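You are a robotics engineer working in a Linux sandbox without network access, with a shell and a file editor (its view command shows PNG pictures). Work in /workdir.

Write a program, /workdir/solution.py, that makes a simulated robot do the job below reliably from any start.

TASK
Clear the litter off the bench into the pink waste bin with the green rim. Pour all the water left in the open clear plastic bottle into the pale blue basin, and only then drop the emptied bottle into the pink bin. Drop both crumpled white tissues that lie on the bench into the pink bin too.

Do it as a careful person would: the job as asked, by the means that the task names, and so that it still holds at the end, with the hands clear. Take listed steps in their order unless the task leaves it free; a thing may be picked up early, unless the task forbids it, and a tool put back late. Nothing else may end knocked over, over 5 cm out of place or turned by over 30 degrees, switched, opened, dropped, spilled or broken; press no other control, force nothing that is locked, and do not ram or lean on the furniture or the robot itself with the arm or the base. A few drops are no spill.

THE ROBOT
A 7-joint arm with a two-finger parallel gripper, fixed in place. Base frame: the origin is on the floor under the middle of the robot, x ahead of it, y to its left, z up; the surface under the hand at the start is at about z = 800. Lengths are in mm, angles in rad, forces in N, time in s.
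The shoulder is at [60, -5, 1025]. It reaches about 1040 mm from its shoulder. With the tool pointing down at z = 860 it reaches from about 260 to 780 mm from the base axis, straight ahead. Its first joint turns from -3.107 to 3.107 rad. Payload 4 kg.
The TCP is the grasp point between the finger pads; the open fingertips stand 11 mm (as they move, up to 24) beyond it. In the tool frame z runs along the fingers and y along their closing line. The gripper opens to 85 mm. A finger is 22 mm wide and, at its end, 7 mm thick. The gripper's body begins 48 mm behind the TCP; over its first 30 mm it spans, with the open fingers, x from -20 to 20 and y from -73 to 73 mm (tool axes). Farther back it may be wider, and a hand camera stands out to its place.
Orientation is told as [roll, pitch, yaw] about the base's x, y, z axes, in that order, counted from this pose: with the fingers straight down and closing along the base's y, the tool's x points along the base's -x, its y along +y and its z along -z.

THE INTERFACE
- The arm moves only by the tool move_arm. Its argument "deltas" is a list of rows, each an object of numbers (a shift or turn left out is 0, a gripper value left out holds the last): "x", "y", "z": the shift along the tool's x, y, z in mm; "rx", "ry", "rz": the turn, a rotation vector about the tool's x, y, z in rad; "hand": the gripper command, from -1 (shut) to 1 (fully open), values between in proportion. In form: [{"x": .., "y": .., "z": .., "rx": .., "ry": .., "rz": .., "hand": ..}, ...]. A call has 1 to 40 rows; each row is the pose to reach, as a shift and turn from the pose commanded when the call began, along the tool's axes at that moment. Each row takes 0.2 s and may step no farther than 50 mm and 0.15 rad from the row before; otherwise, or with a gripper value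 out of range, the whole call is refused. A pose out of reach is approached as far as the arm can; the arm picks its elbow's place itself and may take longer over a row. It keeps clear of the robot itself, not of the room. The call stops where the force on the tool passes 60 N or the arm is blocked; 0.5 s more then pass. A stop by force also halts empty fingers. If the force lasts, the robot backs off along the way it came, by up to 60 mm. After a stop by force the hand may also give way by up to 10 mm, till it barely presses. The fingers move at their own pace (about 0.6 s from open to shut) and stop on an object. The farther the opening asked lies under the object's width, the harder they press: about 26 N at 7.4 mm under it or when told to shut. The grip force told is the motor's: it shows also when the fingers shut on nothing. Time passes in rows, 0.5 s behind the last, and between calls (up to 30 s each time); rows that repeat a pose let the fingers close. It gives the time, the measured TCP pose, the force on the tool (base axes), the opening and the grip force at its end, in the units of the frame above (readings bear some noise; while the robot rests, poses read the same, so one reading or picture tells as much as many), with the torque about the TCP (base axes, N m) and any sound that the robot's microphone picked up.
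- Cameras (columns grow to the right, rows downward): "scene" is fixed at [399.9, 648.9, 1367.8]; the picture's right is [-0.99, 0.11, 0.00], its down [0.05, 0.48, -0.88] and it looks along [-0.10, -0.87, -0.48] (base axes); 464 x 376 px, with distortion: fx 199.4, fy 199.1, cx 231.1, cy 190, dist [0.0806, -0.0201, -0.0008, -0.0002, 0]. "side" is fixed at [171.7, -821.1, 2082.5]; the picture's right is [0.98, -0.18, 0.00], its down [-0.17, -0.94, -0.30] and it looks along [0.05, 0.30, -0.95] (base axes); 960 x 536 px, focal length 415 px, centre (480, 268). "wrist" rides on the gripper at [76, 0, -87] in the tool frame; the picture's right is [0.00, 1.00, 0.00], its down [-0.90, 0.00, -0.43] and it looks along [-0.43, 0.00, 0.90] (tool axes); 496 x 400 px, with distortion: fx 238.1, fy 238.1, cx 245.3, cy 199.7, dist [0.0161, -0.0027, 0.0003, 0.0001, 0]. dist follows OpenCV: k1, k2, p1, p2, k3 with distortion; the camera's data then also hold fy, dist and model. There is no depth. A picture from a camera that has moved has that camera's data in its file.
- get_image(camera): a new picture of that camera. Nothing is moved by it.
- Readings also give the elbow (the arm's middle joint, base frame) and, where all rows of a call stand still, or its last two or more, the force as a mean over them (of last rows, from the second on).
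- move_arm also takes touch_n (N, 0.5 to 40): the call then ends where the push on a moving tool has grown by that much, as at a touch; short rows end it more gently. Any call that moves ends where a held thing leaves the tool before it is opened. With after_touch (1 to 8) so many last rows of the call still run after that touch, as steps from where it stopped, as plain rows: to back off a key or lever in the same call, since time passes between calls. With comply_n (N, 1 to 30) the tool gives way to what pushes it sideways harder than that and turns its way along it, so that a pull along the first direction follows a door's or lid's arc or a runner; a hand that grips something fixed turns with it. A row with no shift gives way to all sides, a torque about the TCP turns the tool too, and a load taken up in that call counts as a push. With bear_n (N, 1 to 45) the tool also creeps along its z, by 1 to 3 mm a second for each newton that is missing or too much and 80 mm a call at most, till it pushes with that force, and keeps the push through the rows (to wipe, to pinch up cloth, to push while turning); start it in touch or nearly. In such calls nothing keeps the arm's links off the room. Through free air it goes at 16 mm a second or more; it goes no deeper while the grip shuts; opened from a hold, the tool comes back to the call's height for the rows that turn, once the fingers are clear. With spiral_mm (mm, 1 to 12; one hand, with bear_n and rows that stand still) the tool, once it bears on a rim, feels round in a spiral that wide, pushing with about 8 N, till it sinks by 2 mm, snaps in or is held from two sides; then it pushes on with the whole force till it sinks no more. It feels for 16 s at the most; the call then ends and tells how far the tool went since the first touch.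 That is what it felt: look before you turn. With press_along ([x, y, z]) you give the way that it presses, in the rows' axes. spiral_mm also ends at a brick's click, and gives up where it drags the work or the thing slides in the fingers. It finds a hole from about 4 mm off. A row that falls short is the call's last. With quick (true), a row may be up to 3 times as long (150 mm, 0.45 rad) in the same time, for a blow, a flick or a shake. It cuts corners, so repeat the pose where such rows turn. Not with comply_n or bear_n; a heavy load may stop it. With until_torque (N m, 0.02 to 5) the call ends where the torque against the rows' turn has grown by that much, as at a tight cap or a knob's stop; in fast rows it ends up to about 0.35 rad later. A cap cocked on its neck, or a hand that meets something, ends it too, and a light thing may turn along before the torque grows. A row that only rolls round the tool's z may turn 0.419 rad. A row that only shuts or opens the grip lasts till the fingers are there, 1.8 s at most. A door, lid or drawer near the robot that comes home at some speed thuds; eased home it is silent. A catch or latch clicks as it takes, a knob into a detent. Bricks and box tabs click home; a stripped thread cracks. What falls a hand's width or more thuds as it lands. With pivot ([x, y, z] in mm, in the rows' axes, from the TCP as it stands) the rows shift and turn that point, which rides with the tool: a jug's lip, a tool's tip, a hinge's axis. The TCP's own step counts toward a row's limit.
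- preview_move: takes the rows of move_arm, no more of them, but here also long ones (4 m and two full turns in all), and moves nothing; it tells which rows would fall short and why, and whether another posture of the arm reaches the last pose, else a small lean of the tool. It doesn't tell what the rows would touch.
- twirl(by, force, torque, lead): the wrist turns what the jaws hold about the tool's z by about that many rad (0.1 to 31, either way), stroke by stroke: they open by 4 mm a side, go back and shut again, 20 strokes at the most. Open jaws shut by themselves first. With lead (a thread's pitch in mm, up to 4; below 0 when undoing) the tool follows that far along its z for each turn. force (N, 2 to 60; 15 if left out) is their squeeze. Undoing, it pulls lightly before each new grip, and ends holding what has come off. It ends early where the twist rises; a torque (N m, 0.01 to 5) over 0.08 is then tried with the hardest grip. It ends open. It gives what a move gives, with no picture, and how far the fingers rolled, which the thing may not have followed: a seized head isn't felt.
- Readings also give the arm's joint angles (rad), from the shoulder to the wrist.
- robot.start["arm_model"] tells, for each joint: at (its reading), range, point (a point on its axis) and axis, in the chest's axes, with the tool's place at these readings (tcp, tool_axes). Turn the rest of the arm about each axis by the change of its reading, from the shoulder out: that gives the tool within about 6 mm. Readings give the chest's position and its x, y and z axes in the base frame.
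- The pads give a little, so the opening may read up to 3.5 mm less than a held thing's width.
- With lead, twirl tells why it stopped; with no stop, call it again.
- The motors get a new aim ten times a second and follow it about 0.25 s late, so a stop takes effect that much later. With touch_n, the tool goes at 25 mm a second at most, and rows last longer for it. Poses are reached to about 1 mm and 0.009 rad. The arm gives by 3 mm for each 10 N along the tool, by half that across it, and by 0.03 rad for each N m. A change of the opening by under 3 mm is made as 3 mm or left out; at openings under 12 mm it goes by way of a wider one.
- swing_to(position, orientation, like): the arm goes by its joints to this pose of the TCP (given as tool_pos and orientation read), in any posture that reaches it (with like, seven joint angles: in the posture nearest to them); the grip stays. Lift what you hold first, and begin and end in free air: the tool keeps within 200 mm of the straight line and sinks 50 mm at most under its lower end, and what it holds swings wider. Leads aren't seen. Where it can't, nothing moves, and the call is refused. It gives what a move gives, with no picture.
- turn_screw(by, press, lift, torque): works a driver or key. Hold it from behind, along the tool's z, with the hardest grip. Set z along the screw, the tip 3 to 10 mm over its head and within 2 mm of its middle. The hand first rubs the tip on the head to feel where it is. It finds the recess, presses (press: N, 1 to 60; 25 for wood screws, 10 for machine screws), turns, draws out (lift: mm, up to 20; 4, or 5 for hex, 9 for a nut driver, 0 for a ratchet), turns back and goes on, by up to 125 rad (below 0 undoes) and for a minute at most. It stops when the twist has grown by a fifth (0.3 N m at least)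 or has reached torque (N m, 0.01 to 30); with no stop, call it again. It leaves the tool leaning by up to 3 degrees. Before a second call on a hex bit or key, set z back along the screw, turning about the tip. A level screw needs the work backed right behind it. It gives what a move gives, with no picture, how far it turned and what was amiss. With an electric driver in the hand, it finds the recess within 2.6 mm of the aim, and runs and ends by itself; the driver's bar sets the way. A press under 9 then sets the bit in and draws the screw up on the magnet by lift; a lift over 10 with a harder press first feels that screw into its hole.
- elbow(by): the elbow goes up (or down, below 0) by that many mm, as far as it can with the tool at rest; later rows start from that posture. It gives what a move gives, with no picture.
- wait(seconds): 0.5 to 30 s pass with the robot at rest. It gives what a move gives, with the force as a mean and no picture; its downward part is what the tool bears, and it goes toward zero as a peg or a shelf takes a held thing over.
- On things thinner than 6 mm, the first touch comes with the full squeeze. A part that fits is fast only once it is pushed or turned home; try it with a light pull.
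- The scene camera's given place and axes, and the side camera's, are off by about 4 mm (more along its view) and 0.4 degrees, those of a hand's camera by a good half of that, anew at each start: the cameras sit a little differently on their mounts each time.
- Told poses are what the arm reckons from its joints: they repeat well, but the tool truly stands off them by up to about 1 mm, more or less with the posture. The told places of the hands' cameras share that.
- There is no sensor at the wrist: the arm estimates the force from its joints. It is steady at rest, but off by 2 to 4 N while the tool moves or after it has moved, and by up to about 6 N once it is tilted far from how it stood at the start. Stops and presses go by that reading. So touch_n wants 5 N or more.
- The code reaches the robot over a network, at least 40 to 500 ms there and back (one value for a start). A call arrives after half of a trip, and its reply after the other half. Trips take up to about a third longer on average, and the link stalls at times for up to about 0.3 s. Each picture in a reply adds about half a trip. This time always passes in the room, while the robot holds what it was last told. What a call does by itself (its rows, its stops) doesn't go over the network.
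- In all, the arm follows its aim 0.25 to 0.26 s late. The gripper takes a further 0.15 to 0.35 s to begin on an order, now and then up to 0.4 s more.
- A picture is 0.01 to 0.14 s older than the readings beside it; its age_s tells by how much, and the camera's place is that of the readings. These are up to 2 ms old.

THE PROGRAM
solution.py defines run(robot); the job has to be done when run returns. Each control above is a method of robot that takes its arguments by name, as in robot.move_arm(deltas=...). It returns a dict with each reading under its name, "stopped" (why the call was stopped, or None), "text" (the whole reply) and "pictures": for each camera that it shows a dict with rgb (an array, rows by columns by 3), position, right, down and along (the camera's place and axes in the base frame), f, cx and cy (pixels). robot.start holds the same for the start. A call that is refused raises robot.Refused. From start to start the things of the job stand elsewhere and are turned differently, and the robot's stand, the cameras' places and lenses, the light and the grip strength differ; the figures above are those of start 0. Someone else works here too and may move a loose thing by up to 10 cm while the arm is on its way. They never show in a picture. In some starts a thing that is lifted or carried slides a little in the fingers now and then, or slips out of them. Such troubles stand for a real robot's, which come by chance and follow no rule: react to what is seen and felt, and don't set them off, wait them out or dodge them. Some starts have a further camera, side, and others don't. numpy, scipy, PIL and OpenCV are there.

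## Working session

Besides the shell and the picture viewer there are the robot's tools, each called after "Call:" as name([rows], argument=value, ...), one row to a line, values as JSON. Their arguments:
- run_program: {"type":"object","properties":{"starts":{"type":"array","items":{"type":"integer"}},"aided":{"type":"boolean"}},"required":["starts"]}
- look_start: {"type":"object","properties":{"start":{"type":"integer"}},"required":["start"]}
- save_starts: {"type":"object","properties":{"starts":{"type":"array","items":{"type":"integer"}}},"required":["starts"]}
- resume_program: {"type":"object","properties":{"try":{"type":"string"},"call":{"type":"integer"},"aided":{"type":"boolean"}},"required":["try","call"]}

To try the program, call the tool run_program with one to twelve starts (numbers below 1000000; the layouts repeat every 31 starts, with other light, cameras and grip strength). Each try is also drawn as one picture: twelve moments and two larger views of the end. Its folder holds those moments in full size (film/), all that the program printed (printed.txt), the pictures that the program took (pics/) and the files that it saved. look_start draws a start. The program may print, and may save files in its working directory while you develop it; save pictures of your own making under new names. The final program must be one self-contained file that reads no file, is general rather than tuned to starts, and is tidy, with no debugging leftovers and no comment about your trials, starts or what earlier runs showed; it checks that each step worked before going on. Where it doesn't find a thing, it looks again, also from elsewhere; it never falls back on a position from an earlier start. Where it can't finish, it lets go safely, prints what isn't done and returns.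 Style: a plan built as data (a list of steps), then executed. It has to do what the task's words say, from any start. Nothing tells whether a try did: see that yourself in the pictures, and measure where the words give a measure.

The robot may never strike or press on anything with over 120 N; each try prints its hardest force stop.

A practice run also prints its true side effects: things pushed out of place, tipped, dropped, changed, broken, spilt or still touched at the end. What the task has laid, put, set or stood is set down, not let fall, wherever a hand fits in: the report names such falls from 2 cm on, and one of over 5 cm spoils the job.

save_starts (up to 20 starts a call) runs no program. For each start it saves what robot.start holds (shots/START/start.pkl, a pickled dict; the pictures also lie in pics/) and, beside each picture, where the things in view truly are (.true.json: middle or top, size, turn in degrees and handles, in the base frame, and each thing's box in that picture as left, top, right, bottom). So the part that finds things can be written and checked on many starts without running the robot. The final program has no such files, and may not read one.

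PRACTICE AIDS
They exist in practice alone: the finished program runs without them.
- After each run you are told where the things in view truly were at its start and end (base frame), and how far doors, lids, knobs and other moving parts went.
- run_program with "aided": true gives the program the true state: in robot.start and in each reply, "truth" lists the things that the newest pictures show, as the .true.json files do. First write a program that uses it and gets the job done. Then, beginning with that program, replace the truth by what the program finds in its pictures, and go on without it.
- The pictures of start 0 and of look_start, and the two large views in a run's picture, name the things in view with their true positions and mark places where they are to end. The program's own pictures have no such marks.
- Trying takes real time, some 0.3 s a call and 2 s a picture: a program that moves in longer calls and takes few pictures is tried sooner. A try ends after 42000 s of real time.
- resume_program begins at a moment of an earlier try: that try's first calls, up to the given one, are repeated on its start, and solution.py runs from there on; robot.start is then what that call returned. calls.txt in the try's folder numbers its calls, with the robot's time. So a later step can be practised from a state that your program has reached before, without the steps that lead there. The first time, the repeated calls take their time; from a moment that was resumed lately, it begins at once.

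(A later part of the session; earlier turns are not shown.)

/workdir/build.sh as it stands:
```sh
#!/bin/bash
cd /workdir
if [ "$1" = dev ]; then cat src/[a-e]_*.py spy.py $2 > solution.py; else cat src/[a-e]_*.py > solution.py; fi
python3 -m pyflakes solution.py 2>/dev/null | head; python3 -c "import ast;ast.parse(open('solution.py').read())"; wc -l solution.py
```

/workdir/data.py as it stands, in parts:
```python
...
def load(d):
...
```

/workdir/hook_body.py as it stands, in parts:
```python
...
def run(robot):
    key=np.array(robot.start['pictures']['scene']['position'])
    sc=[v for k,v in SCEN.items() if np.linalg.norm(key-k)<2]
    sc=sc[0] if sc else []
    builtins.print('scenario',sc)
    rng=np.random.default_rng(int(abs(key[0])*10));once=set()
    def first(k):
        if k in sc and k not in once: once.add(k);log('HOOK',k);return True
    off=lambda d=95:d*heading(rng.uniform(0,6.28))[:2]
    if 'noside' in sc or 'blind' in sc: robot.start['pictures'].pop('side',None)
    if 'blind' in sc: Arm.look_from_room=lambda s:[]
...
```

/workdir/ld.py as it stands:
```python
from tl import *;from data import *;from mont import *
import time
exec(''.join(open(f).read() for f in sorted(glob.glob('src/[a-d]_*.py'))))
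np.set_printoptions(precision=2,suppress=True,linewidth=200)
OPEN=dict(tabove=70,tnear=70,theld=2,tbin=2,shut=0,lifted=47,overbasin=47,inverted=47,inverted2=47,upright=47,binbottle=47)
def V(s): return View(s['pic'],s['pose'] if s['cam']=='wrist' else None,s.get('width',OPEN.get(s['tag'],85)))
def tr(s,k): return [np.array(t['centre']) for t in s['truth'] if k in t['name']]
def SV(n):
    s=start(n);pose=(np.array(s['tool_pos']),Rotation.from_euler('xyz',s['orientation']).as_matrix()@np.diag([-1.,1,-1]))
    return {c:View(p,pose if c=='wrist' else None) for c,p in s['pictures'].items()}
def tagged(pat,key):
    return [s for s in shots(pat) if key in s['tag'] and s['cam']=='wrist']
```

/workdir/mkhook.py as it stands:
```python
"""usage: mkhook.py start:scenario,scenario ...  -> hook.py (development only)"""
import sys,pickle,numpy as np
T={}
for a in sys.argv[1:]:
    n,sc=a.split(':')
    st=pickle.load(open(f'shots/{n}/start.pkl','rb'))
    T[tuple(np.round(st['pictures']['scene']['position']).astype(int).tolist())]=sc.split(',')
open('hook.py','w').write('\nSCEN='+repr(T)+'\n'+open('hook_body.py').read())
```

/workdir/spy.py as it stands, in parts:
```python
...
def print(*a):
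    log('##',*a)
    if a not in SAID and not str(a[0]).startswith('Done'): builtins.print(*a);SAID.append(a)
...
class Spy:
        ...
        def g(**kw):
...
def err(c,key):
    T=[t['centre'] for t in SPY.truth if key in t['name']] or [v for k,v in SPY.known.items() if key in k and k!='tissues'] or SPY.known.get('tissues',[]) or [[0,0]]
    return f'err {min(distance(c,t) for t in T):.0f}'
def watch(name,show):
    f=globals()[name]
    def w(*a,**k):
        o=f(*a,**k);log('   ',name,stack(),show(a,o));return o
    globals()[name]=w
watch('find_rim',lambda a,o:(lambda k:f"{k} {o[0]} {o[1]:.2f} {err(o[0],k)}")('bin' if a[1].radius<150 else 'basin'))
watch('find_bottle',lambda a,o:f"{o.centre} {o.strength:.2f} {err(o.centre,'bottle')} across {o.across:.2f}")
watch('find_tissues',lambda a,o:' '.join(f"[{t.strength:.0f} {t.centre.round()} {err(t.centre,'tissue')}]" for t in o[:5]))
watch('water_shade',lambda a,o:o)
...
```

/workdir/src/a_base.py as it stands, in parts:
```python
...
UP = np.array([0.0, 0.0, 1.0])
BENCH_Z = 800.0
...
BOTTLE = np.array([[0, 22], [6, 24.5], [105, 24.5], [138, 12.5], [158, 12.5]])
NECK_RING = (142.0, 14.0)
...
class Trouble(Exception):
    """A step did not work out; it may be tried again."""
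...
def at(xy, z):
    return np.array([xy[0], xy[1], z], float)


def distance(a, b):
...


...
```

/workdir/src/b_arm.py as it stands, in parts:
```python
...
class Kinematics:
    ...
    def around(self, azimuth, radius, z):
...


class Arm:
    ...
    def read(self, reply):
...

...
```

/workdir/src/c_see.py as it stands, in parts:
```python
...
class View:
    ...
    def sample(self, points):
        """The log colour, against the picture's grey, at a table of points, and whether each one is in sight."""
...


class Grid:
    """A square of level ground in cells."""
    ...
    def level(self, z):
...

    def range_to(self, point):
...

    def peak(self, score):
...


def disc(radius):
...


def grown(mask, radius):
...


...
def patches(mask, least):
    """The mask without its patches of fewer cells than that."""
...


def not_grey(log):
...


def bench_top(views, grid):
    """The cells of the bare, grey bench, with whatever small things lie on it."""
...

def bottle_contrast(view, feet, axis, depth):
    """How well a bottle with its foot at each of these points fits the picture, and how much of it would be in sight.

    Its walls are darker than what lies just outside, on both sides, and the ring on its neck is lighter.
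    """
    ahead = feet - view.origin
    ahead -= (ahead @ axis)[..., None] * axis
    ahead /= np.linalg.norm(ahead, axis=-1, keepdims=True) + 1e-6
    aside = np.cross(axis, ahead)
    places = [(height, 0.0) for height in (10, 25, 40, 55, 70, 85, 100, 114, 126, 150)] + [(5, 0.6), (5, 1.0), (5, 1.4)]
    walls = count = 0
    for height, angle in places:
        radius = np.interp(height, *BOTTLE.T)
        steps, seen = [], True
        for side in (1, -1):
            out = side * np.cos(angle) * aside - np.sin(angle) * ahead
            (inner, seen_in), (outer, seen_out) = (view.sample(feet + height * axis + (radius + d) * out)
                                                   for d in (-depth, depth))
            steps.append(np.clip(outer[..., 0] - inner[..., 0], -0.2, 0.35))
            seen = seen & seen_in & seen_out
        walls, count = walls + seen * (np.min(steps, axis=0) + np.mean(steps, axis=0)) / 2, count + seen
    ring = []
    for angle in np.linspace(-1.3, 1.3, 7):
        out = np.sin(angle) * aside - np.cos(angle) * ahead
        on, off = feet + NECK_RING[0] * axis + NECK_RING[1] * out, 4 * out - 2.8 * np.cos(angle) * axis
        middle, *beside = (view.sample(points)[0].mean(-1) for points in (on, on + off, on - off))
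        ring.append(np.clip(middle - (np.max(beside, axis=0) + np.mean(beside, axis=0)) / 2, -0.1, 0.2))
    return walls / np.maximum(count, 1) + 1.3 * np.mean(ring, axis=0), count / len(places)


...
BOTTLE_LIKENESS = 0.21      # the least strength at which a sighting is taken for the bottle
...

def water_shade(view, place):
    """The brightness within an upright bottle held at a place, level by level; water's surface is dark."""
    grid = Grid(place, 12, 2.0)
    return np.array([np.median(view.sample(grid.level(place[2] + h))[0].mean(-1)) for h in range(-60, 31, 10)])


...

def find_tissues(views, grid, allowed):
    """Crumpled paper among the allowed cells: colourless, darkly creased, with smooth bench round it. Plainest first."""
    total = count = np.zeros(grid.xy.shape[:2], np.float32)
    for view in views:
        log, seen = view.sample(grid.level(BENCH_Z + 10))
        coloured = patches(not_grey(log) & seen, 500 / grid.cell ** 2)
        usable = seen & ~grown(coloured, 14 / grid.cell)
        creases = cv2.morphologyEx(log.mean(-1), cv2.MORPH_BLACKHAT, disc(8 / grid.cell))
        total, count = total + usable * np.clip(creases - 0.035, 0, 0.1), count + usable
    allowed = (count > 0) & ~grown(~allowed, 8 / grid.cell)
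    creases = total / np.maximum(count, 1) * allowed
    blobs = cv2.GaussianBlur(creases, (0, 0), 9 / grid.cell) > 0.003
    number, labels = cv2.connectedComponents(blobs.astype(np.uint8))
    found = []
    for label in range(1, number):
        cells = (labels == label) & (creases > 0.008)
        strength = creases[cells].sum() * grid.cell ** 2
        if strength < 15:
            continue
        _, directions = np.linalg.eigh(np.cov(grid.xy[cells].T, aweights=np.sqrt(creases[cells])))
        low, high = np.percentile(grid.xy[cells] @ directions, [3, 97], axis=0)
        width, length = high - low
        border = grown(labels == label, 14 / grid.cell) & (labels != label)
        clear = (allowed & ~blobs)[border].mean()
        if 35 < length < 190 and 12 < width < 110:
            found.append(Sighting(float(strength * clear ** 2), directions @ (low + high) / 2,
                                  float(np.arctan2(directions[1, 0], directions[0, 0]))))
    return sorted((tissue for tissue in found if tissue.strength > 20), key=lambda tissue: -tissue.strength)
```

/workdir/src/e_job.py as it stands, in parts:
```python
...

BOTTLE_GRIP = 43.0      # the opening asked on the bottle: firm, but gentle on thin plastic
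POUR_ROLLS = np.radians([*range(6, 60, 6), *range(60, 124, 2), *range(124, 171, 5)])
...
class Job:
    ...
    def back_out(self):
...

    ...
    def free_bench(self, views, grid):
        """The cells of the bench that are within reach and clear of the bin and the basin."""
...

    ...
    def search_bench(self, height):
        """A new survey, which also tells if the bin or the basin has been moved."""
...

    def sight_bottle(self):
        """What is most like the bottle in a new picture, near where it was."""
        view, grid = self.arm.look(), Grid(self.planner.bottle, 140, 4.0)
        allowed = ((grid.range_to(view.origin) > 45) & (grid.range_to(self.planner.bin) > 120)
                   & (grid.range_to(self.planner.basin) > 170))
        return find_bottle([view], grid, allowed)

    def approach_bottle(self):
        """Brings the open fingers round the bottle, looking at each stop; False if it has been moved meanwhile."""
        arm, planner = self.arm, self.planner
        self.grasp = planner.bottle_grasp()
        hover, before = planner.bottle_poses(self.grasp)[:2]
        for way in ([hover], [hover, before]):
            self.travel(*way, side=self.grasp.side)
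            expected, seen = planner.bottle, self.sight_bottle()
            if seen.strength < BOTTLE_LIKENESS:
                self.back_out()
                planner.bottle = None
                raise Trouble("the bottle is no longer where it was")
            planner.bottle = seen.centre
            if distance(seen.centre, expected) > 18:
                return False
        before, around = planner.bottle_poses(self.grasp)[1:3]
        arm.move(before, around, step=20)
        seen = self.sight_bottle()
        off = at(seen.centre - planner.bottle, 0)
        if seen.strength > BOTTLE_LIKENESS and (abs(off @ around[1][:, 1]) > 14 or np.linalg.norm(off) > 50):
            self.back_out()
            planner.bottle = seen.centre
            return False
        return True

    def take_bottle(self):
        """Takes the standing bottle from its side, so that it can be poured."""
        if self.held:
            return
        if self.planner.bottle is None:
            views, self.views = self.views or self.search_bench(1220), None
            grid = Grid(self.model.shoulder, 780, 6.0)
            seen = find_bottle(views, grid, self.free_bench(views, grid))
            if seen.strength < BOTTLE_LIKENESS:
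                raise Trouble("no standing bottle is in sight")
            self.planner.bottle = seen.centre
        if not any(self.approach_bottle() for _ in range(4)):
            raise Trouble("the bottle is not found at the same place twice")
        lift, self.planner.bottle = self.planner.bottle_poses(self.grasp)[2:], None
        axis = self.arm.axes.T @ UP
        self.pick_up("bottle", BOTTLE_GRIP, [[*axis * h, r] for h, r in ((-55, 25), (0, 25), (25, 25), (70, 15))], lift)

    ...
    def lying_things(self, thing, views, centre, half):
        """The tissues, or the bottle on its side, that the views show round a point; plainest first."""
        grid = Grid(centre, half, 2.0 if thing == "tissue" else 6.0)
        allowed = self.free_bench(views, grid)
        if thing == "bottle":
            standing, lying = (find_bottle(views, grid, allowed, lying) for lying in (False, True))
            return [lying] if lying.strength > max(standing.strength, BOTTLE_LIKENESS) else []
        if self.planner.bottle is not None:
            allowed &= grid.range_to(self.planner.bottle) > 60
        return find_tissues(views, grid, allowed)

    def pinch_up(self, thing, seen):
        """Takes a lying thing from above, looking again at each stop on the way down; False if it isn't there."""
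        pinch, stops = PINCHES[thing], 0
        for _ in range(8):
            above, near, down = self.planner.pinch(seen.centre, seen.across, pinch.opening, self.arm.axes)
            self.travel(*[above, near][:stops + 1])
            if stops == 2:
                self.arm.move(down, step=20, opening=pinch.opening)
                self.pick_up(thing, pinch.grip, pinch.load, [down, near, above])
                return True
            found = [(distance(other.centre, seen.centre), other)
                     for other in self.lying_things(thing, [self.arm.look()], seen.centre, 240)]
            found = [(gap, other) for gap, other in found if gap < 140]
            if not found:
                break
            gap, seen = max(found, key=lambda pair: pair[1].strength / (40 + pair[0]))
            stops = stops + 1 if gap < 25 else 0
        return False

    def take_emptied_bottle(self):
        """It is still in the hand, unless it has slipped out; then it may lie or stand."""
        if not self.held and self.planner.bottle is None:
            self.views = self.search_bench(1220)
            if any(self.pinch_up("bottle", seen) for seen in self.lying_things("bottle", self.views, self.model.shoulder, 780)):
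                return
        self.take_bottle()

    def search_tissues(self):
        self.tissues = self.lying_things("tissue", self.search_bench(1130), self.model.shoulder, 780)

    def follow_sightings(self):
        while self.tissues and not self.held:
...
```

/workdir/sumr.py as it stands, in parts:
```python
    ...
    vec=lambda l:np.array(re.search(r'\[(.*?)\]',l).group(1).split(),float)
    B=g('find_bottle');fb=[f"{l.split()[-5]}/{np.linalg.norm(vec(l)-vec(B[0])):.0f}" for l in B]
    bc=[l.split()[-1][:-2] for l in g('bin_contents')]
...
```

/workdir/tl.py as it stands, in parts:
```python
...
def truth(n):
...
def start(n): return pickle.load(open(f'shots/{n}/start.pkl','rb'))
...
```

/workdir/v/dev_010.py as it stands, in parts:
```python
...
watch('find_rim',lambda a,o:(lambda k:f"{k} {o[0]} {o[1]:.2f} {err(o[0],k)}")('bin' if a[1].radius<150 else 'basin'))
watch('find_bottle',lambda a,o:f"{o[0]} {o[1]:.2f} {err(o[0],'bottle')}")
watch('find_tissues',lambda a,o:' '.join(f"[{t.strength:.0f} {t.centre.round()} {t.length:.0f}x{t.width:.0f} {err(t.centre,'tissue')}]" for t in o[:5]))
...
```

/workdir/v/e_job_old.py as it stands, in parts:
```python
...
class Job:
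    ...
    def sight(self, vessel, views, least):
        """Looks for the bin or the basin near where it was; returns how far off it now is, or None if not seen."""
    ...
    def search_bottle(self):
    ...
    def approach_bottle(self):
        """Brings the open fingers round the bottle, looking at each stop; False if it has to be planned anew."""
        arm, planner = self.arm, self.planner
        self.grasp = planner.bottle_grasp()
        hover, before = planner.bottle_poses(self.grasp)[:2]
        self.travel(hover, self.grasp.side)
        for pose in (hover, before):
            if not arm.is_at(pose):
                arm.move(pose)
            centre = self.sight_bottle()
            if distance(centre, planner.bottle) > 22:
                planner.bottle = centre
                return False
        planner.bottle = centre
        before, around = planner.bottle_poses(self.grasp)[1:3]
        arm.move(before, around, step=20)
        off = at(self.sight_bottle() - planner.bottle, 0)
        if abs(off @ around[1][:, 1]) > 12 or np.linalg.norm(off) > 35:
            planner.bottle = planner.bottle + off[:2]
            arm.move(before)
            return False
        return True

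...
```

View /workdir/v/a.png

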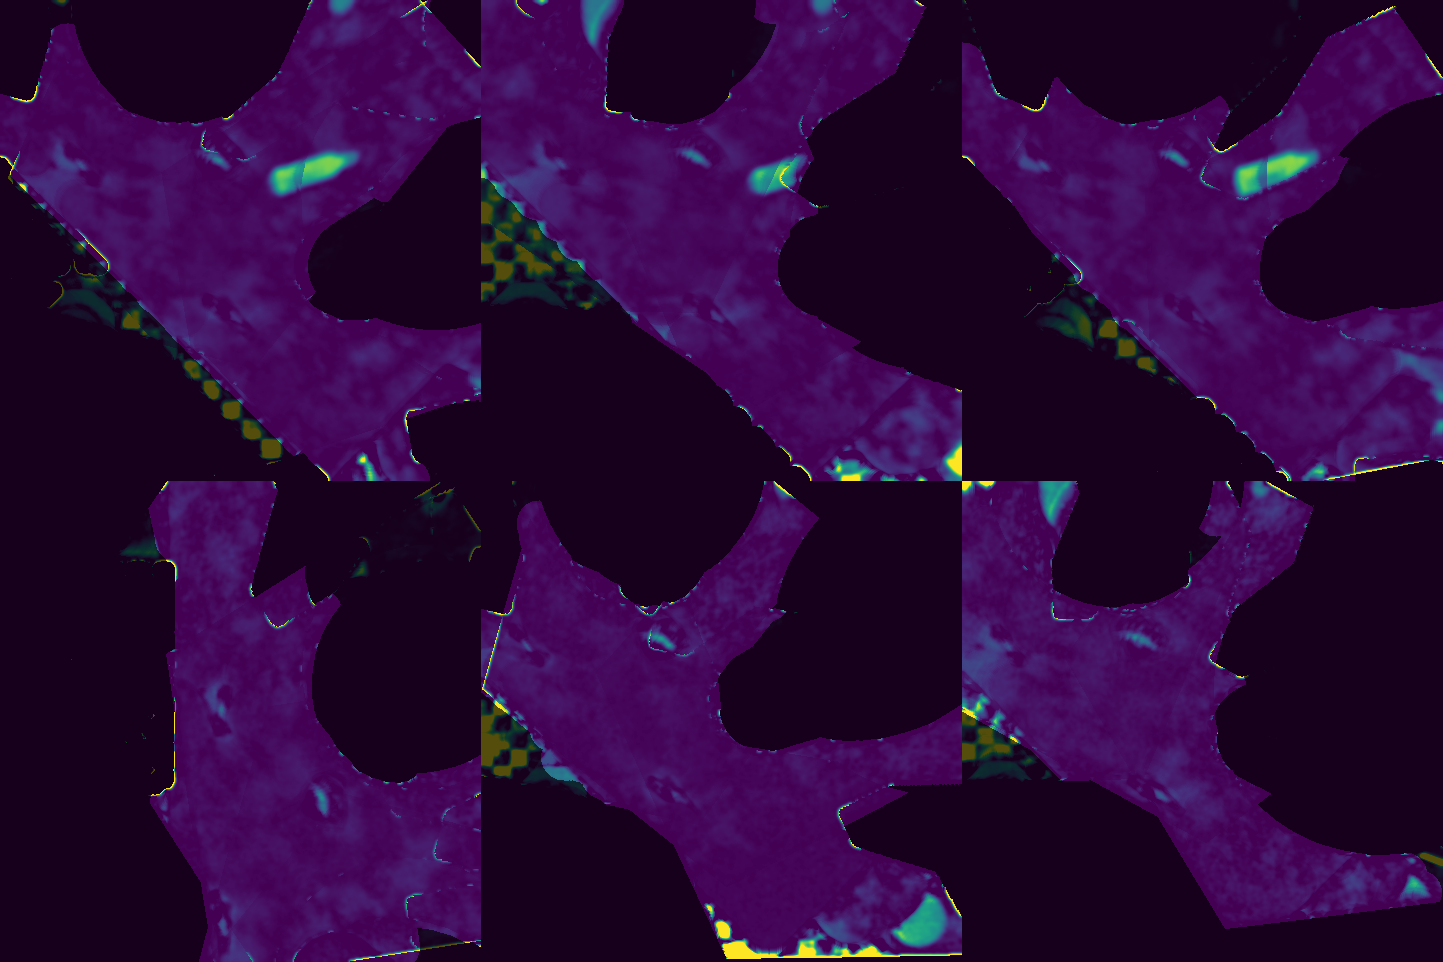

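```bash
cd /workdir && python3 - <<'EOF'
p='/workdir/src/c_see.py'; s=open(p).read()
a=s.index('def bottle_contrast'); b=s.index('def water_shade')
s=s[:a]+'''def bottle_contrast(view, feet, depth):
    """How well a bottle standing at each of these points fits the picture, and how much of it would be in sight.

    Its walls are darker than what lies just outside, on both sides, and the ring on its neck is lighter.
    """
    ahead = (feet - view.origin) * [1, 1, 0]
    ahead /= np.linalg.norm(ahead, axis=-1, keepdims=True) + 1e-6
    aside = np.cross(UP, ahead)
    places = [(height, 0.0) for height in (10, 25, 40, 55, 70, 85, 100, 114, 126, 150)] + [(5, 0.6), (5, 1.0), (5, 1.4)]
    walls = count = 0
    for height, angle in places:
        radius = np.interp(height, *BOTTLE.T)
        steps, seen = [], True
        for side in (1, -1):
            out = side * np.cos(angle) * aside - np.sin(angle) * ahead
            (inner, seen_in), (outer, seen_out) = (view.sample(feet + height * UP + (radius + d) * out)
                                                   for d in (-depth, depth))
            steps.append(np.clip(outer[..., 0] - inner[..., 0], -0.2, 0.35))
            seen = seen & seen_in & seen_out
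        walls, count = walls + seen * (np.min(steps, axis=0) + np.mean(steps, axis=0)) / 2, count + seen
    ring = []
    for angle in np.linspace(-1.3, 1.3, 7):
        out = np.sin(angle) * aside - np.cos(angle) * ahead
        on, off = feet + NECK_RING[0] * UP + NECK_RING[1] * out, 4 * out - 2.8 * np.cos(angle) * UP
        middle, *beside = (view.sample(points)[0].mean(-1) for points in (on, on + off, on - off))
        ring.append(np.clip(middle - (np.max(beside, axis=0) + np.mean(beside, axis=0)) / 2, -0.1, 0.2))
    return walls / np.maximum(count, 1) + 1.3 * np.mean(ring, axis=0), count / len(places)


def bottle_likeness(views, grid, depth):
    """That fit for each cell, as a mean over the views that show it."""
    total = weight = 0
    for view in views:
        contrast, share = bottle_contrast(view, grid.level(BENCH_Z), depth)
        share = share * (share > 0.5)
        total, weight = total + contrast * share, weight + share
    return total / np.maximum(weight, min(len(views), 1.5))


def find_bottle(views, grid, allowed):
    """The allowed place that is most like the standing bottle, and how like it."""
    rough, _ = grid.peak(np.where(allowed, bottle_likeness(views, grid, 7.0), -1))
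    fine = Grid(rough, 14, 1.0)
    return fine.peak((bottle_likeness(views, fine, 7.0) + bottle_likeness(views, fine, 3.5)) / 2)


'''+s[b:]
a=s.index('def find_tissues')
s=s[:a]+'''def without_colours(view, grid, height, size):
    """The picture of the ground at a height over the bench, and its cells clear of coloured patches of that size."""
    log, seen = view.sample(grid.level(BENCH_Z + height))
    return log, seen & ~grown(patches(not_grey(log) & seen, (size / grid.cell) ** 2), 14 / grid.cell)


def creases(view, grid):
    """Crumpled paper is colourless, with dark creases."""
    log, usable = without_colours(view, grid, 10.0, 22.4)
    return cv2.morphologyEx(log.mean(-1), cv2.MORPH_BLACKHAT, disc(8 / grid.cell)) - 0.035, usable


def blue_tint(view, grid):
    """The empty bottle is a little bluer than the bench round it."""
    log, usable = without_colours(view, grid, BOTTLE[1, 1], 110.0)
    tint = np.where(usable, cv2.GaussianBlur(log[..., 2] - log[..., 0], (0, 0), 3 / grid.cell), np.float32(1))
    return cv2.morphologyEx(tint, cv2.MORPH_TOPHAT, disc(45 / grid.cell)) - 0.06, usable


# What a lying thing looks like: the sign that shows it, how much of that at least, and its lengths and widths.
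Looks = namedtuple("Looks", "sign least lengths widths")
LOOKS = {"tissue": Looks(creases, 20, (35, 190), (12, 110)), "bottle": Looks(blue_tint, 50, (75, 190), (28, 75))}

# Something seen lying on the bench: how plainly, where, and the azimuth across it.
Sighting = namedtuple("Sighting", "strength centre across")


def find_lying(looks, views, grid, allowed):
    """The things with these looks among the allowed cells, with bare bench round them; plainest first."""
    total = count = np.zeros(grid.xy.shape[:2], np.float32)
    for view in views:
        sign, usable = looks.sign(view, grid)
        total, count = total + usable * np.clip(sign, 0, 0.1), count + usable
    allowed = (count > 0) & ~grown(~allowed, 8 / grid.cell)
    sign = total / np.maximum(count, 1) * allowed
    blobs = cv2.GaussianBlur(sign, (0, 0), 9 / grid.cell) > 0.003
    number, labels = cv2.connectedComponents(blobs.astype(np.uint8))
    found = []
    for label in range(1, number):
        cells = (labels == label) & (sign > 0.008)
        amount = sign[cells].sum() * grid.cell ** 2
        if amount < looks.least:
            continue
        _, directions = np.linalg.eigh(np.cov(grid.xy[cells].T, aweights=np.sqrt(sign[cells])))
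        low, high = np.percentile(grid.xy[cells] @ directions, [3, 97], axis=0)
        border = grown(labels == label, 14 / grid.cell) & (labels != label)
        strength = float(amount * (allowed & ~blobs)[border].mean() ** 2)
        sized = all(least < size < most for size, (least, most) in zip(high - low, (looks.widths, looks.lengths)))
        if sized and strength > looks.least:
            across = float(np.arctan2(directions[1, 0], directions[0, 0]))
            found.append(Sighting(strength, directions @ (low + high) / 2, across))
    return sorted(found, key=lambda sighting: -sighting.strength)
'''
open(p,'w').write(s)

p='/workdir/src/e_job.py'; s=open(p).read()
def rep(old,new):
    global s
    assert s.count(old)==1,old
    s=s.replace(old,new)
rep('''BOTTLE_GRIP = 43.0 ''','''LIKE_BOTTLE = 0.2       # the least likeness at which a thing is taken for the standing bottle
BOTTLE_GRIP = 43.0 ''')
rep('''    def sight_bottle(self):
        """What is most like the bottle in a new picture, near where it was."""
''','''    def search_bottle(self, views, least):
        grid = Grid(self.model.shoulder, 780, 6.0)
        centre, likeness = find_bottle(views, grid, self.free_bench(views, grid))
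        self.planner.bottle = centre if likeness > least else None

    def sight_bottle(self):
        """Where a new picture shows the bottle, near where it was; None if it doesn't."""
''')
rep('''        return find_bottle([view], grid, allowed)
''','''        centre, likeness = find_bottle([view], grid, allowed)
        return centre if likeness > LIKE_BOTTLE else None
''')
rep('''            expected, seen = planner.bottle, self.sight_bottle()
            if seen.strength < BOTTLE_LIKENESS:
                self.back_out()
                planner.bottle = None
                raise Trouble("the bottle is no longer where it was")
            planner.bottle = seen.centre
            if distance(seen.centre, expected) > 18:
                return False
''','''            expected, planner.bottle = planner.bottle, self.sight_bottle()
            if planner.bottle is None:
                raise Trouble("the bottle is no longer where it was")
            if distance(planner.bottle, expected) > 18:
                return False
''')
rep('''        seen = self.sight_bottle()
        off = at(seen.centre - planner.bottle, 0)
        if seen.strength > BOTTLE_LIKENESS and (abs(off @ around[1][:, 1]) > 14 or np.linalg.norm(off) > 50):
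            self.back_out()
            planner.bottle = seen.centre
            return False
        return True
''','''        centre = self.sight_bottle()
        off = np.zeros(3) if centre is None else at(centre - planner.bottle, 0)
        if abs(off @ around[1][:, 1]) > 14 or np.linalg.norm(off) > 60:
            self.back_out()
            planner.bottle = centre
            return False
        return True
''')
rep('''            views, self.views = self.views or self.search_bench(1220), None
            grid = Grid(self.model.shoulder, 780, 6.0)
            seen = find_bottle(views, grid, self.free_bench(views, grid))
            if seen.strength < BOTTLE_LIKENESS:
                raise Trouble("no standing bottle is in sight")
            self.planner.bottle = seen.centre
''','''            views, self.views = self.views or self.search_bench(1220), None
            self.search_bottle(views, 0.7 * LIKE_BOTTLE)
        if self.planner.bottle is None:
            raise Trouble("no standing bottle is in sight")
''')
a=s.index('        grid = Grid(centre, half, 2.0 if thing'); b=s.index('    def pinch_up')
s=s[:a]+'''        grid = Grid(centre, half, 2.0)
        allowed = self.free_bench(views, grid)
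        if self.planner.bottle is not None:
            allowed &= grid.range_to(self.planner.bottle) > 60
        return find_lying(LOOKS[thing], views, grid, allowed)

'''+s[b:]
a=s.index('    def take_emptied_bottle'); b=s.index('    def search_tissues')
s=s[:a]+'''    def take_emptied_bottle(self):
        """It is still in the hand, unless it has slipped out; then it may stand or lie."""
        if self.held:
            return
        views = self.search_bench(1220)
        self.search_bottle(views, LIKE_BOTTLE)
        if self.planner.bottle is not None:
            self.take_bottle()
        elif not any(self.pinch_up("bottle", seen) for seen in self.lying_things("bottle", views, self.model.shoulder, 780)):
            raise Trouble("the bottle is not in sight on the bench")

'''+s[b:]
open(p,'w').write(s)
p='/workdir/spy.py'; s=open(p).read()
rep('''f"{o.centre} {o.strength:.2f} {err(o.centre,'bottle')} across {o.across:.2f}"''','''f"{o[0]} {o[1]:.2f} {err(o[0],'bottle')}"''')
rep("watch('find_tissues',","watch('find_lying',")
rep("{err(t.centre,'tissue')}","{err(t.centre,'tissue' if a[0].least<30 else 'bottle')}")
open(p,'w').write(s)
p='/workdir/sumr.py'; s=open(p).read()
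s=s.replace('''fb=[f"{l.split()[-5]}/''','''fb=[f"{l.split()[-3]}/''').replace("find_tissues","find_lying")
open(p,'w').write(s)
EOF
cat > t_l.py <<'EOF'
from ld import *
import itertools
for d in sorted(glob.glob('runs/01[01]*')):
    L=load(d);T=truth(int(d.split('start')[1])%31);G=lambda k:np.array([x for x in T if k in x['name']][0]['centre'][:2])
    out=[]
    for tag,S in itertools.groupby([s for s in L if s['cam']=='wrist'],lambda s:s['tag']):
        S=list(S)
        if not tag.endswith('survey') or not('tissue' in tag or 'emptied' in tag): continue
        n=3 if '105' in d and 'emptied' in tag else 4 if 'emptied' in tag else len(S)
        for k in range(0,len(S),n):
            vs=[V(s) for s in S[k:k+n]];g=Grid((60,0),780,2.);r=g.range_to(np.array([60,0]))
            ok=bench_top(vs,g)&(r<780)&(r>170)&(g.range_to(G('bin'))>95)&(g.range_to(G('basin'))>150)
            out.append(tag[:7]+str([(round(t.strength),t.centre.round().tolist(),round(t.across,2)) for t in find_lying(LOOKS['bottle'],vs,g,ok)])+str([round(t.strength) for t in find_lying(LOOKS['tissue'],vs,g,ok)]))
    print(d[5:],*out)
EOF
time python3 t_l.py; python3 sumr.py '010*' 2>/dev/null | head -0; grep -h "find_tissues" runs/010_start217/out.txt | cut -c1-150 | head -1
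```

```text
010_start217 take_ti[][281, 192, 38] check_b[(186, [788.0, 6.0], -2.39)][]
010_start218 take_ti[][289, 223] check_b[][]
010_start219 take_ti[][211, 155] check_b[][56]
010_start220 take_ti[][234, 167] check_b[][]
010_start221 take_ti[][236, 166, 33] check_b[(164, [771.0, -16.0], -2.42)][]
010_start222 take_ti[(195, [762.0, 13.0], -2.4)][278, 183] check_b[][31]
010_start223 take_ti[(271, [758.0, 9.0], -2.37), (58, [381.0, 35.0], -0.9)][262, 181] check_b[][40]
010_start224 take_ti[(129, [770.0, -8.0], -2.34)][255, 152] check_b[][27]
010_start225 take_ti[][267, 178, 59] check_b[(132, [633.0, 84.0], -1.52)][]
010_start226 take_ti[(133, [771.0, 33.0], -2.32), (85, [375.0, 53.0], 2.39), (72, [592.0, 84.0], -1.58)][259, 171] check_b[(82, [-134.0, -455.0], -0.9)][38]
010_start241 take_ti[][199, 155, 34] check_b[(63, [782.0, -31.0], -2.29)][]
010_start243 take_ti[][250, 166, 56] check_b[(125, [810.0, 14.0], -2.52)][]
011_start101 take_ti[][248, 117] check_b[][113]
011_start102 take_ti[][249, 109, 39] check_b[][]
011_start103 take_ti[][283, 197, 72, 43] check_b[(96, [772.0, -12.0], -2.39)][77]
011_start104 take_em[][264, 99] take_em[][259, 38] take_em[(82, [517.0, 569.0], -1.75)][267, 187, 65] take_em[][262, 84] take_ti[][282, 72] take_ti[][199] check_b[][121]
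011_start105 take_em[(383, [489.0, -539.0], -1.89)][190, 120] take_em[(179, [461.0, -529.0], -1.97)][185, 141] take_em[(397, [492.0, -540.0], -1.92)][204, 115] take_em[(380, [488.0, -538.0], -1.89)][178, 125] take_ti[(418, [487.0, -538.0], -1.91)][232, 155, 26] take_ti[(137, [811.0, -5.0], -2.53), (87, [391.0, -8.0], 2.39)][382] take_ti[(308, [491.0, -540.0], -1.91)][144, 61] check_b[(368, [487.0, -537.0], -1.9)][]
011_start106 take_ti[(72, [-120.0, -450.0], -0.92)][248, 137] check_b[][68]
011_start107 take_ti[(72, [118.0, -409.0], -1.42)][268, 179, 43, 35] check_b[(89, [158.0, -399.0], -1.5)][71]
011_start130 take_ti[(282, [754.0, 7.0], -2.38)][179, 127] check_b[][51]
    find_tissues take_tissue/search_tissues [281 [ -17. -511.] 115x59 err 511] [192 [ 293. -219.] 132x54 err 366] [36 [ 772. -122.] 57x41 err 782] [8 
real	1m28.203s
user	1m28.098s
sys	0m3.243s
```

```bash
cd /workdir && python3 - <<'EOF'
p='/workdir/src/c_see.py'; s=open(p).read()
s=s.replace("Looks(blue_tint, 50,","Looks(blue_tint, 100,");open(p,'w').write(s)
p='/workdir/src/e_job.py'; s=open(p).read()
old=s[s.index('    def take_emptied_bottle'):s.index('    def search_tissues')]
new='''    def take_emptied_bottle(self):
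        """It is still in the hand, unless it has slipped out between the basin and the bin; it may stand or lie."""
        if self.held:
            return
        views = self.search_bench(1220)
        self.search_bottle(views, LIKE_BOTTLE)
        if self.planner.bottle is not None:
            self.take_bottle()
            return
        sightings = self.lying_things("bottle", views, (self.planner.basin + self.planner.bin) / 2, 400)
        if not any(self.pinch_up("bottle", seen) for seen in sightings):
            raise Trouble("the bottle is not in sight on the bench")

'''
open(p,'w').write(s.replace(old,new))
s=open('mkhook.py').read().replace("np.round(st['pictures']['scene']['position']).astype(int).tolist()","np.round(np.r_[st['pictures']['scene']['position'],st['pictures']['wrist']['position']],2).tolist()");open('mkhook.py','w').write(s)
s=open('hook_body.py').read().replace("key=np.array(robot.start['pictures']['scene']['position'])","key=np.r_[robot.start['pictures']['scene']['position'],robot.start['pictures']['wrist']['position']]").replace("key-k)<2]","key-k)<.3]");open('hook_body.py','w').write(s)
EOF
python3 mkhook.py 105:dropbottle4 108:noside,dropbottle4,droptissue3 109:dropbottle5,offbottle,offtissue 110:noside,offbottle,offbasin,offbin,offtissue 111:noside,offbasin,dropbottle4 112:nobin && ./build.sh dev hook.py && head -2 hook.py | cut -c1-700
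```

```text
1137 solution.py

SCEN={(400.3, 498.8, 1368.1, 227.6, -222.8, 1336.1): ['dropbottle4'], (50.3, -649.6, 1527.2, 166.5, -287.7, 1336.4): ['noside', 'dropbottle4', 'droptissue3'], (400.3, 498.8, 1368.0, 255.1, -178.2, 1336.0): ['dropbottle5', 'offbottle', 'offtissue'], (220.0, -649.4, 1527.3, 129.2, -315.6, 1335.5): ['noside', 'offbottle', 'offbasin', 'offbin', 'offtissue'], (50.3, -499.8, 1527.2, -44.4, -374.5, 1336.4): ['noside', 'offbasin', 'dropbottle4'], (400.1, 498.9, 1367.8, 264.7, -159.1, 1336.3): ['nobin']}
```

Call:
run_program(starts=[105,108,109,110,111,112], aided=true)

```text
start 105: the program ran to its end; ended at 248 s after 109 calls; force stops 0; side effects: none; picture: runs/012_start105/film.png
truly, at the start (base frame, mm): empty water bottle middle [243.0, -379.0, 879.0], turned -116.0 degrees; pale blue basin middle [210.0, -776.0, 866.0], turned -135.0 degrees; pink waste bin middle [570.0, -348.0, 929.0], turned 68.0 degrees; crumpled tissue middle [331.0, -249.0, 812.0], its own corners [[323.0, -272.0, 805.0], [272.0, -281.0, 823.0], [370.0, -202.0, 819.0], [378.0, -211.0, 800.0]], 26% lying open; crumpled tissue middle [20.0, -552.0, 812.0], its own corners [[73.0, -536.0, 808.0], [48.0, -512.0, 816.0], [-37.0, -553.0, 816.0], [-1.0, -608.0, 800.0]], 35% lying open
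truly, at the end (base frame, mm): empty water bottle middle [566.0, -350.0, 829.0], turned -77.0 degrees; pale blue basin middle [210.0, -776.0, 866.0], turned -135.0 degrees; pink waste bin middle [570.0, -348.0, 929.0], turned 68.0 degrees; crumpled tissue middle [598.0, -393.0, 825.0], its own corners [[579.0, -409.0, 837.0], [556.0, -432.0, 819.0], [647.0, -360.0, 830.0], [635.0, -353.0, 848.0]], 18% lying open; crumpled tissue middle [595.0, -384.0, 809.0], its own corners [[644.0, -362.0, 805.0], [639.0, -380.0, 821.0], [569.0, -408.0, 806.0], [548.0, -388.0, 804.0]], 24% lying open
truly, parts that move: blue bench drawer slides from 0 (shut) to 330 (open) mm: 0 at the start, 0 to 0 on the way, 0 at the end; green bench drawer slides from 0 (shut) to 330 (open) mm: 0 at the start, 0 to 0 on the way, 0 at the end; spray bottle trigger turns from 0 (shut) to 20 (open) degrees: -0 at the start, -0 to -0 on the way, -0 at the end; conditioner bottle flip lid turns from 0 (shut) to 150 (open) degrees: -0 at the start, -0 to -0 on the way, -0 at the end
scenario ['dropbottle4']
drop the emptied bottle into the bin: the bottle is not in the fingers
MOVED empty water bottle [129.0, -860.0, 1082.0] [458.0, -524.0, 825.0] 90

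start 108: the program ran to its end; ended at 304 s after 146 calls; force stops 0; side effects: none; picture: runs/012_start108/film.png
truly, at the start (base frame, mm): empty water bottle middle [134.0, -318.0, 879.0], turned -101.0 degrees; pale blue basin middle [213.0, -722.0, 866.0], turned 156.0 degrees; pink waste bin middle [482.0, -373.0, 929.0], turned 31.0 degrees; crumpled tissue middle [260.0, -249.0, 812.0], its own corners [[253.0, -272.0, 805.0], [201.0, -281.0, 823.0], [299.0, -202.0, 819.0], [307.0, -211.0, 800.0]], 26% lying open; crumpled tissue middle [-51.0, -552.0, 812.0], its own corners [[2.0, -536.0, 808.0], [-23.0, -512.0, 816.0], [-107.0, -553.0, 816.0], [-71.0, -608.0, 800.0]], 35% lying open
truly, at the end (base frame, mm): empty water bottle middle [456.0, -536.0, 825.0], turned -119.0 degrees; pale blue basin middle [213.0, -722.0, 866.0], turned 156.0 degrees; pink waste bin middle [482.0, -373.0, 929.0], turned 31.0 degrees; crumpled tissue middle [456.0, -367.0, 814.0], its own corners [[437.0, -356.0, 808.0], [398.0, -354.0, 818.0], [515.0, -359.0, 806.0], [513.0, -374.0, 804.0]], 18% lying open; crumpled tissue middle [481.0, -346.0, 823.0], its own corners [[463.0, -294.0, 812.0], [438.0, -334.0, 828.0], [483.0, -385.0, 855.0], [533.0, -351.0, 804.0]], 31% lying open
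truly, parts that move: blue bench drawer slides from 0 (shut) to 330 (open) mm: 0 at the start, 0 to 0 on the way, 0 at the end; green bench drawer slides from 0 (shut) to 330 (open) mm: 0 at the start, 0 to 0 on the way, 0 at the end; spray bottle trigger turns from 0 (shut) to 20 (open) degrees: -0 at the start, -0 to -0 on the way, -0 at the end
scenario ['noside', 'dropbottle4', 'droptissue3']
drop the emptied bottle into the bin: the bottle is not in the fingers
MOVED empty water bottle [133.0, -809.0, 1081.0] [456.0, -536.0, 825.0] 90
drop the emptied bottle into the bin: there is no room for the hand beside it
drop the emptied bottle into the bin: the bottle is not in sight on the bench
drop the first tissue into the bin: the tissue is not in the fingers
MOVED tissue [[260.0, -249.0, 812.0], [-51.0, -552.0, 812.0]] [244.0, -413.0, 812.0]
Not done: drop the emptied bottle into the bin (there is no room for the hand beside it)

start 109: the program ran to its end; ended at 298 s after 142 calls; force stops 0; side effects: none; picture: runs/012_start109/film.png
truly, at the start (base frame, mm): empty water bottle middle [85.0, -346.0, 879.0], turned -175.0 degrees; pale blue basin middle [133.0, -793.0, 866.0], turned -54.0 degrees; pink waste bin middle [464.0, -423.0, 929.0], turned -105.0 degrees; crumpled tissue middle [225.0, -284.0, 812.0], its own corners [[217.0, -307.0, 805.0], [166.0, -316.0, 823.0], [264.0, -237.0, 819.0], [272.0, -246.0, 800.0]], 26% lying open; crumpled tissue middle [-86.0, -587.0, 812.0], its own corners [[-33.0, -571.0, 808.0], [-58.0, -548.0, 816.0], [-142.0, -589.0, 816.0], [-107.0, -643.0, 800.0]], 35% lying open
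truly, at the end (base frame, mm): empty water bottle middle [303.0, -633.0, 825.0], turned 94.0 degrees; pale blue basin middle [133.0, -793.0, 866.0], turned -54.0 degrees; pink waste bin middle [464.0, -423.0, 929.0], turned -105.0 degrees; crumpled tissue middle [440.0, -407.0, 815.0], its own corners [[424.0, -401.0, 805.0], [400.0, -368.0, 815.0], [496.0, -424.0, 823.0], [491.0, -432.0, 804.0]], 16% lying open; crumpled tissue middle [446.0, -450.0, 813.0], its own corners [[488.0, -481.0, 824.0], [493.0, -457.0, 816.0], [409.0, -417.0, 804.0], [394.0, -450.0, 830.0]], 24% lying open
truly, parts that move: blue bench drawer slides from 0 (shut) to 330 (open) mm: 0 at the start, 0 to 0 on the way, 0 at the end; green bench drawer slides from 0 (shut) to 330 (open) mm: 0 at the start, 0 to 0 on the way, 0 at the end; spray bottle trigger turns from 0 (shut) to 20 (open) degrees: -0 at the start, -0 to -0 on the way, -0 at the end
scenario ['dropbottle5', 'offbottle', 'offtissue']
pour the bottle's water into the basin: the bottle is no longer where it was
drop the emptied bottle into the bin: the bottle is not in the fingers
MOVED empty water bottle [41.0, -865.0, 1079.0] [303.0, -633.0, 825.0] 90
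drop the emptied bottle into the bin: there is no room for the hand beside it
STOPPED take_tissue/follow_sightings/pinch_up/pick_up/grip stopped in row 3: the held thing left the tool; the commanded pose is now the measured one
Not done: drop the emptied bottle into the bin (there is no room for the hand beside it)

start 110: the program ran to its end; ended at 241 s after 106 calls; force stops 0; side effects: none; picture: runs/012_start110/film.png
truly, at the start (base frame, mm): empty water bottle middle [197.0, -489.0, 879.0], turned 43.0 degrees; pale blue basin middle [140.0, -776.0, 866.0], turned -135.0 degrees; pink waste bin middle [434.0, -396.0, 929.0], turned -135.0 degrees; crumpled tissue middle [260.0, -249.0, 812.0], its own corners [[253.0, -272.0, 805.0], [201.0, -281.0, 823.0], [299.0, -202.0, 819.0], [307.0, -211.0, 800.0]], 26% lying open; crumpled tissue middle [-51.0, -552.0, 812.0], its own corners [[2.0, -536.0, 808.0], [-23.0, -512.0, 816.0], [-107.0, -553.0, 816.0], [-71.0, -608.0, 800.0]], 35% lying open
truly, at the end (base frame, mm): empty water bottle middle [429.0, -416.0, 829.0], turned 69.0 degrees; pale blue basin middle [140.0, -776.0, 866.0], turned -135.0 degrees; pink waste bin middle [435.0, -396.0, 929.0], turned -135.0 degrees; crumpled tissue middle [401.0, -390.0, 853.0], its own corners [[385.0, -418.0, 855.0], [344.0, -405.0, 873.0], [425.0, -352.0, 822.0], [442.0, -370.0, 813.0]], 22% lying open; crumpled tissue middle [452.0, -367.0, 815.0], its own corners [[503.0, -381.0, 820.0], [489.0, -355.0, 815.0], [412.0, -350.0, 804.0], [408.0, -385.0, 839.0]], 24% lying open
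truly, parts that move: spray bottle trigger turns from 0 (shut) to 20 (open) degrees: -0 at the start, -0 to -0 on the way, -0 at the end; second cream cleaner flip lid turns from 0 (shut) to 150 (open) degrees: -0 at the start, -0 to -0 on the way, -0 at the end; conditioner bottle flip lid turns from 0 (shut) to 150 (open) degrees: -0 at the start, -0 to -0 on the way, -0 at the end
scenario ['noside', 'offbottle', 'offbasin', 'offbin', 'offtissue']
pour the bottle's water into the basin: the bottle is no longer where it was

start 111: the program ran to its end; ended at 248 s after 126 calls; force stops 0; side effects: none; picture: runs/012_start111/film.png
truly, at the start (base frame, mm): empty water bottle middle [94.0, -374.0, 879.0], turned -83.0 degrees; pale blue basin middle [172.0, -818.0, 866.0], turned -45.0 degrees; pink waste bin middle [482.0, -406.0, 929.0], turned -173.0 degrees; crumpled tissue middle [260.0, -249.0, 812.0], its own corners [[253.0, -272.0, 805.0], [201.0, -281.0, 823.0], [299.0, -202.0, 819.0], [307.0, -211.0, 800.0]], 26% lying open; crumpled tissue middle [-51.0, -552.0, 812.0], its own corners [[2.0, -536.0, 808.0], [-23.0, -512.0, 816.0], [-107.0, -553.0, 816.0], [-71.0, -608.0, 800.0]], 35% lying open
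truly, at the end (base frame, mm): empty water bottle middle [487.0, -416.0, 829.0], turned -91.0 degrees; pale blue basin middle [172.0, -818.0, 866.0], turned -45.0 degrees; pink waste bin middle [482.0, -406.0, 929.0], turned -173.0 degrees; crumpled tissue middle [478.0, -369.0, 815.0], its own corners [[459.0, -362.0, 809.0], [418.0, -358.0, 820.0], [536.0, -359.0, 819.0], [535.0, -376.0, 804.0]], 18% lying open; crumpled tissue middle [478.0, -456.0, 812.0], its own corners [[531.0, -452.0, 805.0], [518.0, -470.0, 822.0], [451.0, -467.0, 837.0], [425.0, -447.0, 804.0]], 23% lying open
truly, parts that move: blue bench drawer slides from 0 (shut) to 330 (open) mm: 0 at the start, 0 to 0 on the way, 0 at the end; spray bottle trigger turns from 0 (shut) to 20 (open) degrees: -0 at the start, -0 to -0 on the way, -0 at the end
scenario ['noside', 'offbasin', 'dropbottle4']
drop the emptied bottle into the bin: the bottle is not in the fingers
MOVED empty water bottle [78.0, -887.0, 1069.0] [448.0, -567.0, 825.0] 90
drop the emptied bottle into the bin: there is no room for the hand beside it

start 112: the program ran to its end; ended at 369 s after 212 calls; force stops 0; side effects: pink bin tipped; pink bin was pushed out of place; picture: runs/012_start112/film.png
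truly, at the start (base frame, mm): empty water bottle middle [101.0, -474.0, 879.0], turned 28.0 degrees; pale blue basin middle [140.0, -776.0, 866.0], turned -135.0 degrees; pink waste bin middle [433.0, -451.0, 929.0], turned -174.0 degrees; crumpled tissue middle [260.0, -249.0, 812.0], its own corners [[253.0, -272.0, 805.0], [201.0, -281.0, 823.0], [299.0, -202.0, 819.0], [307.0, -211.0, 800.0]], 26% lying open; crumpled tissue middle [-51.0, -552.0, 812.0], its own corners [[2.0, -536.0, 808.0], [-23.0, -512.0, 816.0], [-107.0, -553.0, 816.0], [-71.0, -608.0, 800.0]], 35% lying open
truly, at the end (base frame, mm): empty water bottle middle [-10.0, -495.0, 825.0], turned -94.0 degrees; pale blue basin middle [140.0, -776.0, 866.0], turned -135.0 degrees; pink waste bin middle [229.0, -455.0, 911.0], turned -134.0 degrees; crumpled tissue middle [286.0, -310.0, 811.0], its own corners [[273.0, -303.0, 822.0], [224.0, -326.0, 814.0], [343.0, -329.0, 810.0], [341.0, -293.0, 809.0]], 23% lying open; crumpled tissue middle [-45.0, -555.0, 810.0], its own corners [[7.0, -545.0, 810.0], [-16.0, -520.0, 823.0], [-93.0, -540.0, 825.0], [-56.0, -613.0, 800.0]], 36% lying open
truly, parts that move: green bench drawer slides from 0 (shut) to 330 (open) mm: 0 at the start, 0 to 0 on the way, 0 at the end; blue bench drawer slides from 0 (shut) to 330 (open) mm: 0 at the start, 0 to 0 on the way, 0 at the end; spray bottle trigger turns from 0 (shut) to 20 (open) degrees: -0 at the start, -0 to -0 on the way, -0 at the end
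scenario ['nobin']
drop the emptied bottle into the bin: the bin is not seen under the hand
STOPPED put_back stopped in row 3: the force on the tool changed by as much as was asked; the commanded pose now lies on the row's line, as far along as the tool got
MOVED empty water bottle [434.0, -451.0, 1182.0] [-12.0, -497.0, 825.0] 90
MOVED pink waste bin [433.0, -451.0, 929.0] [245.0, -437.0, 910.0] 78
MOVED pink waste bin [245.0, -437.0, 910.0] [232.0, -453.0, 911.0] 78
MOVED tissue [[260.0, -249.0, 812.0], [-51.0, -552.0, 812.0]] [286.0, -310.0, 811.0]
drop the second tissue into the bin: no tissue is in sight
drop the second tissue into the bin: the arm fell short of its aim
see that no tissue is left on the bench: there is no room for the hand beside it
Not done: drop the emptied bottle into the bin (the bin is not seen under the hand)
Not done: drop the second tissue into the bin (the arm fell short of its aim)
```

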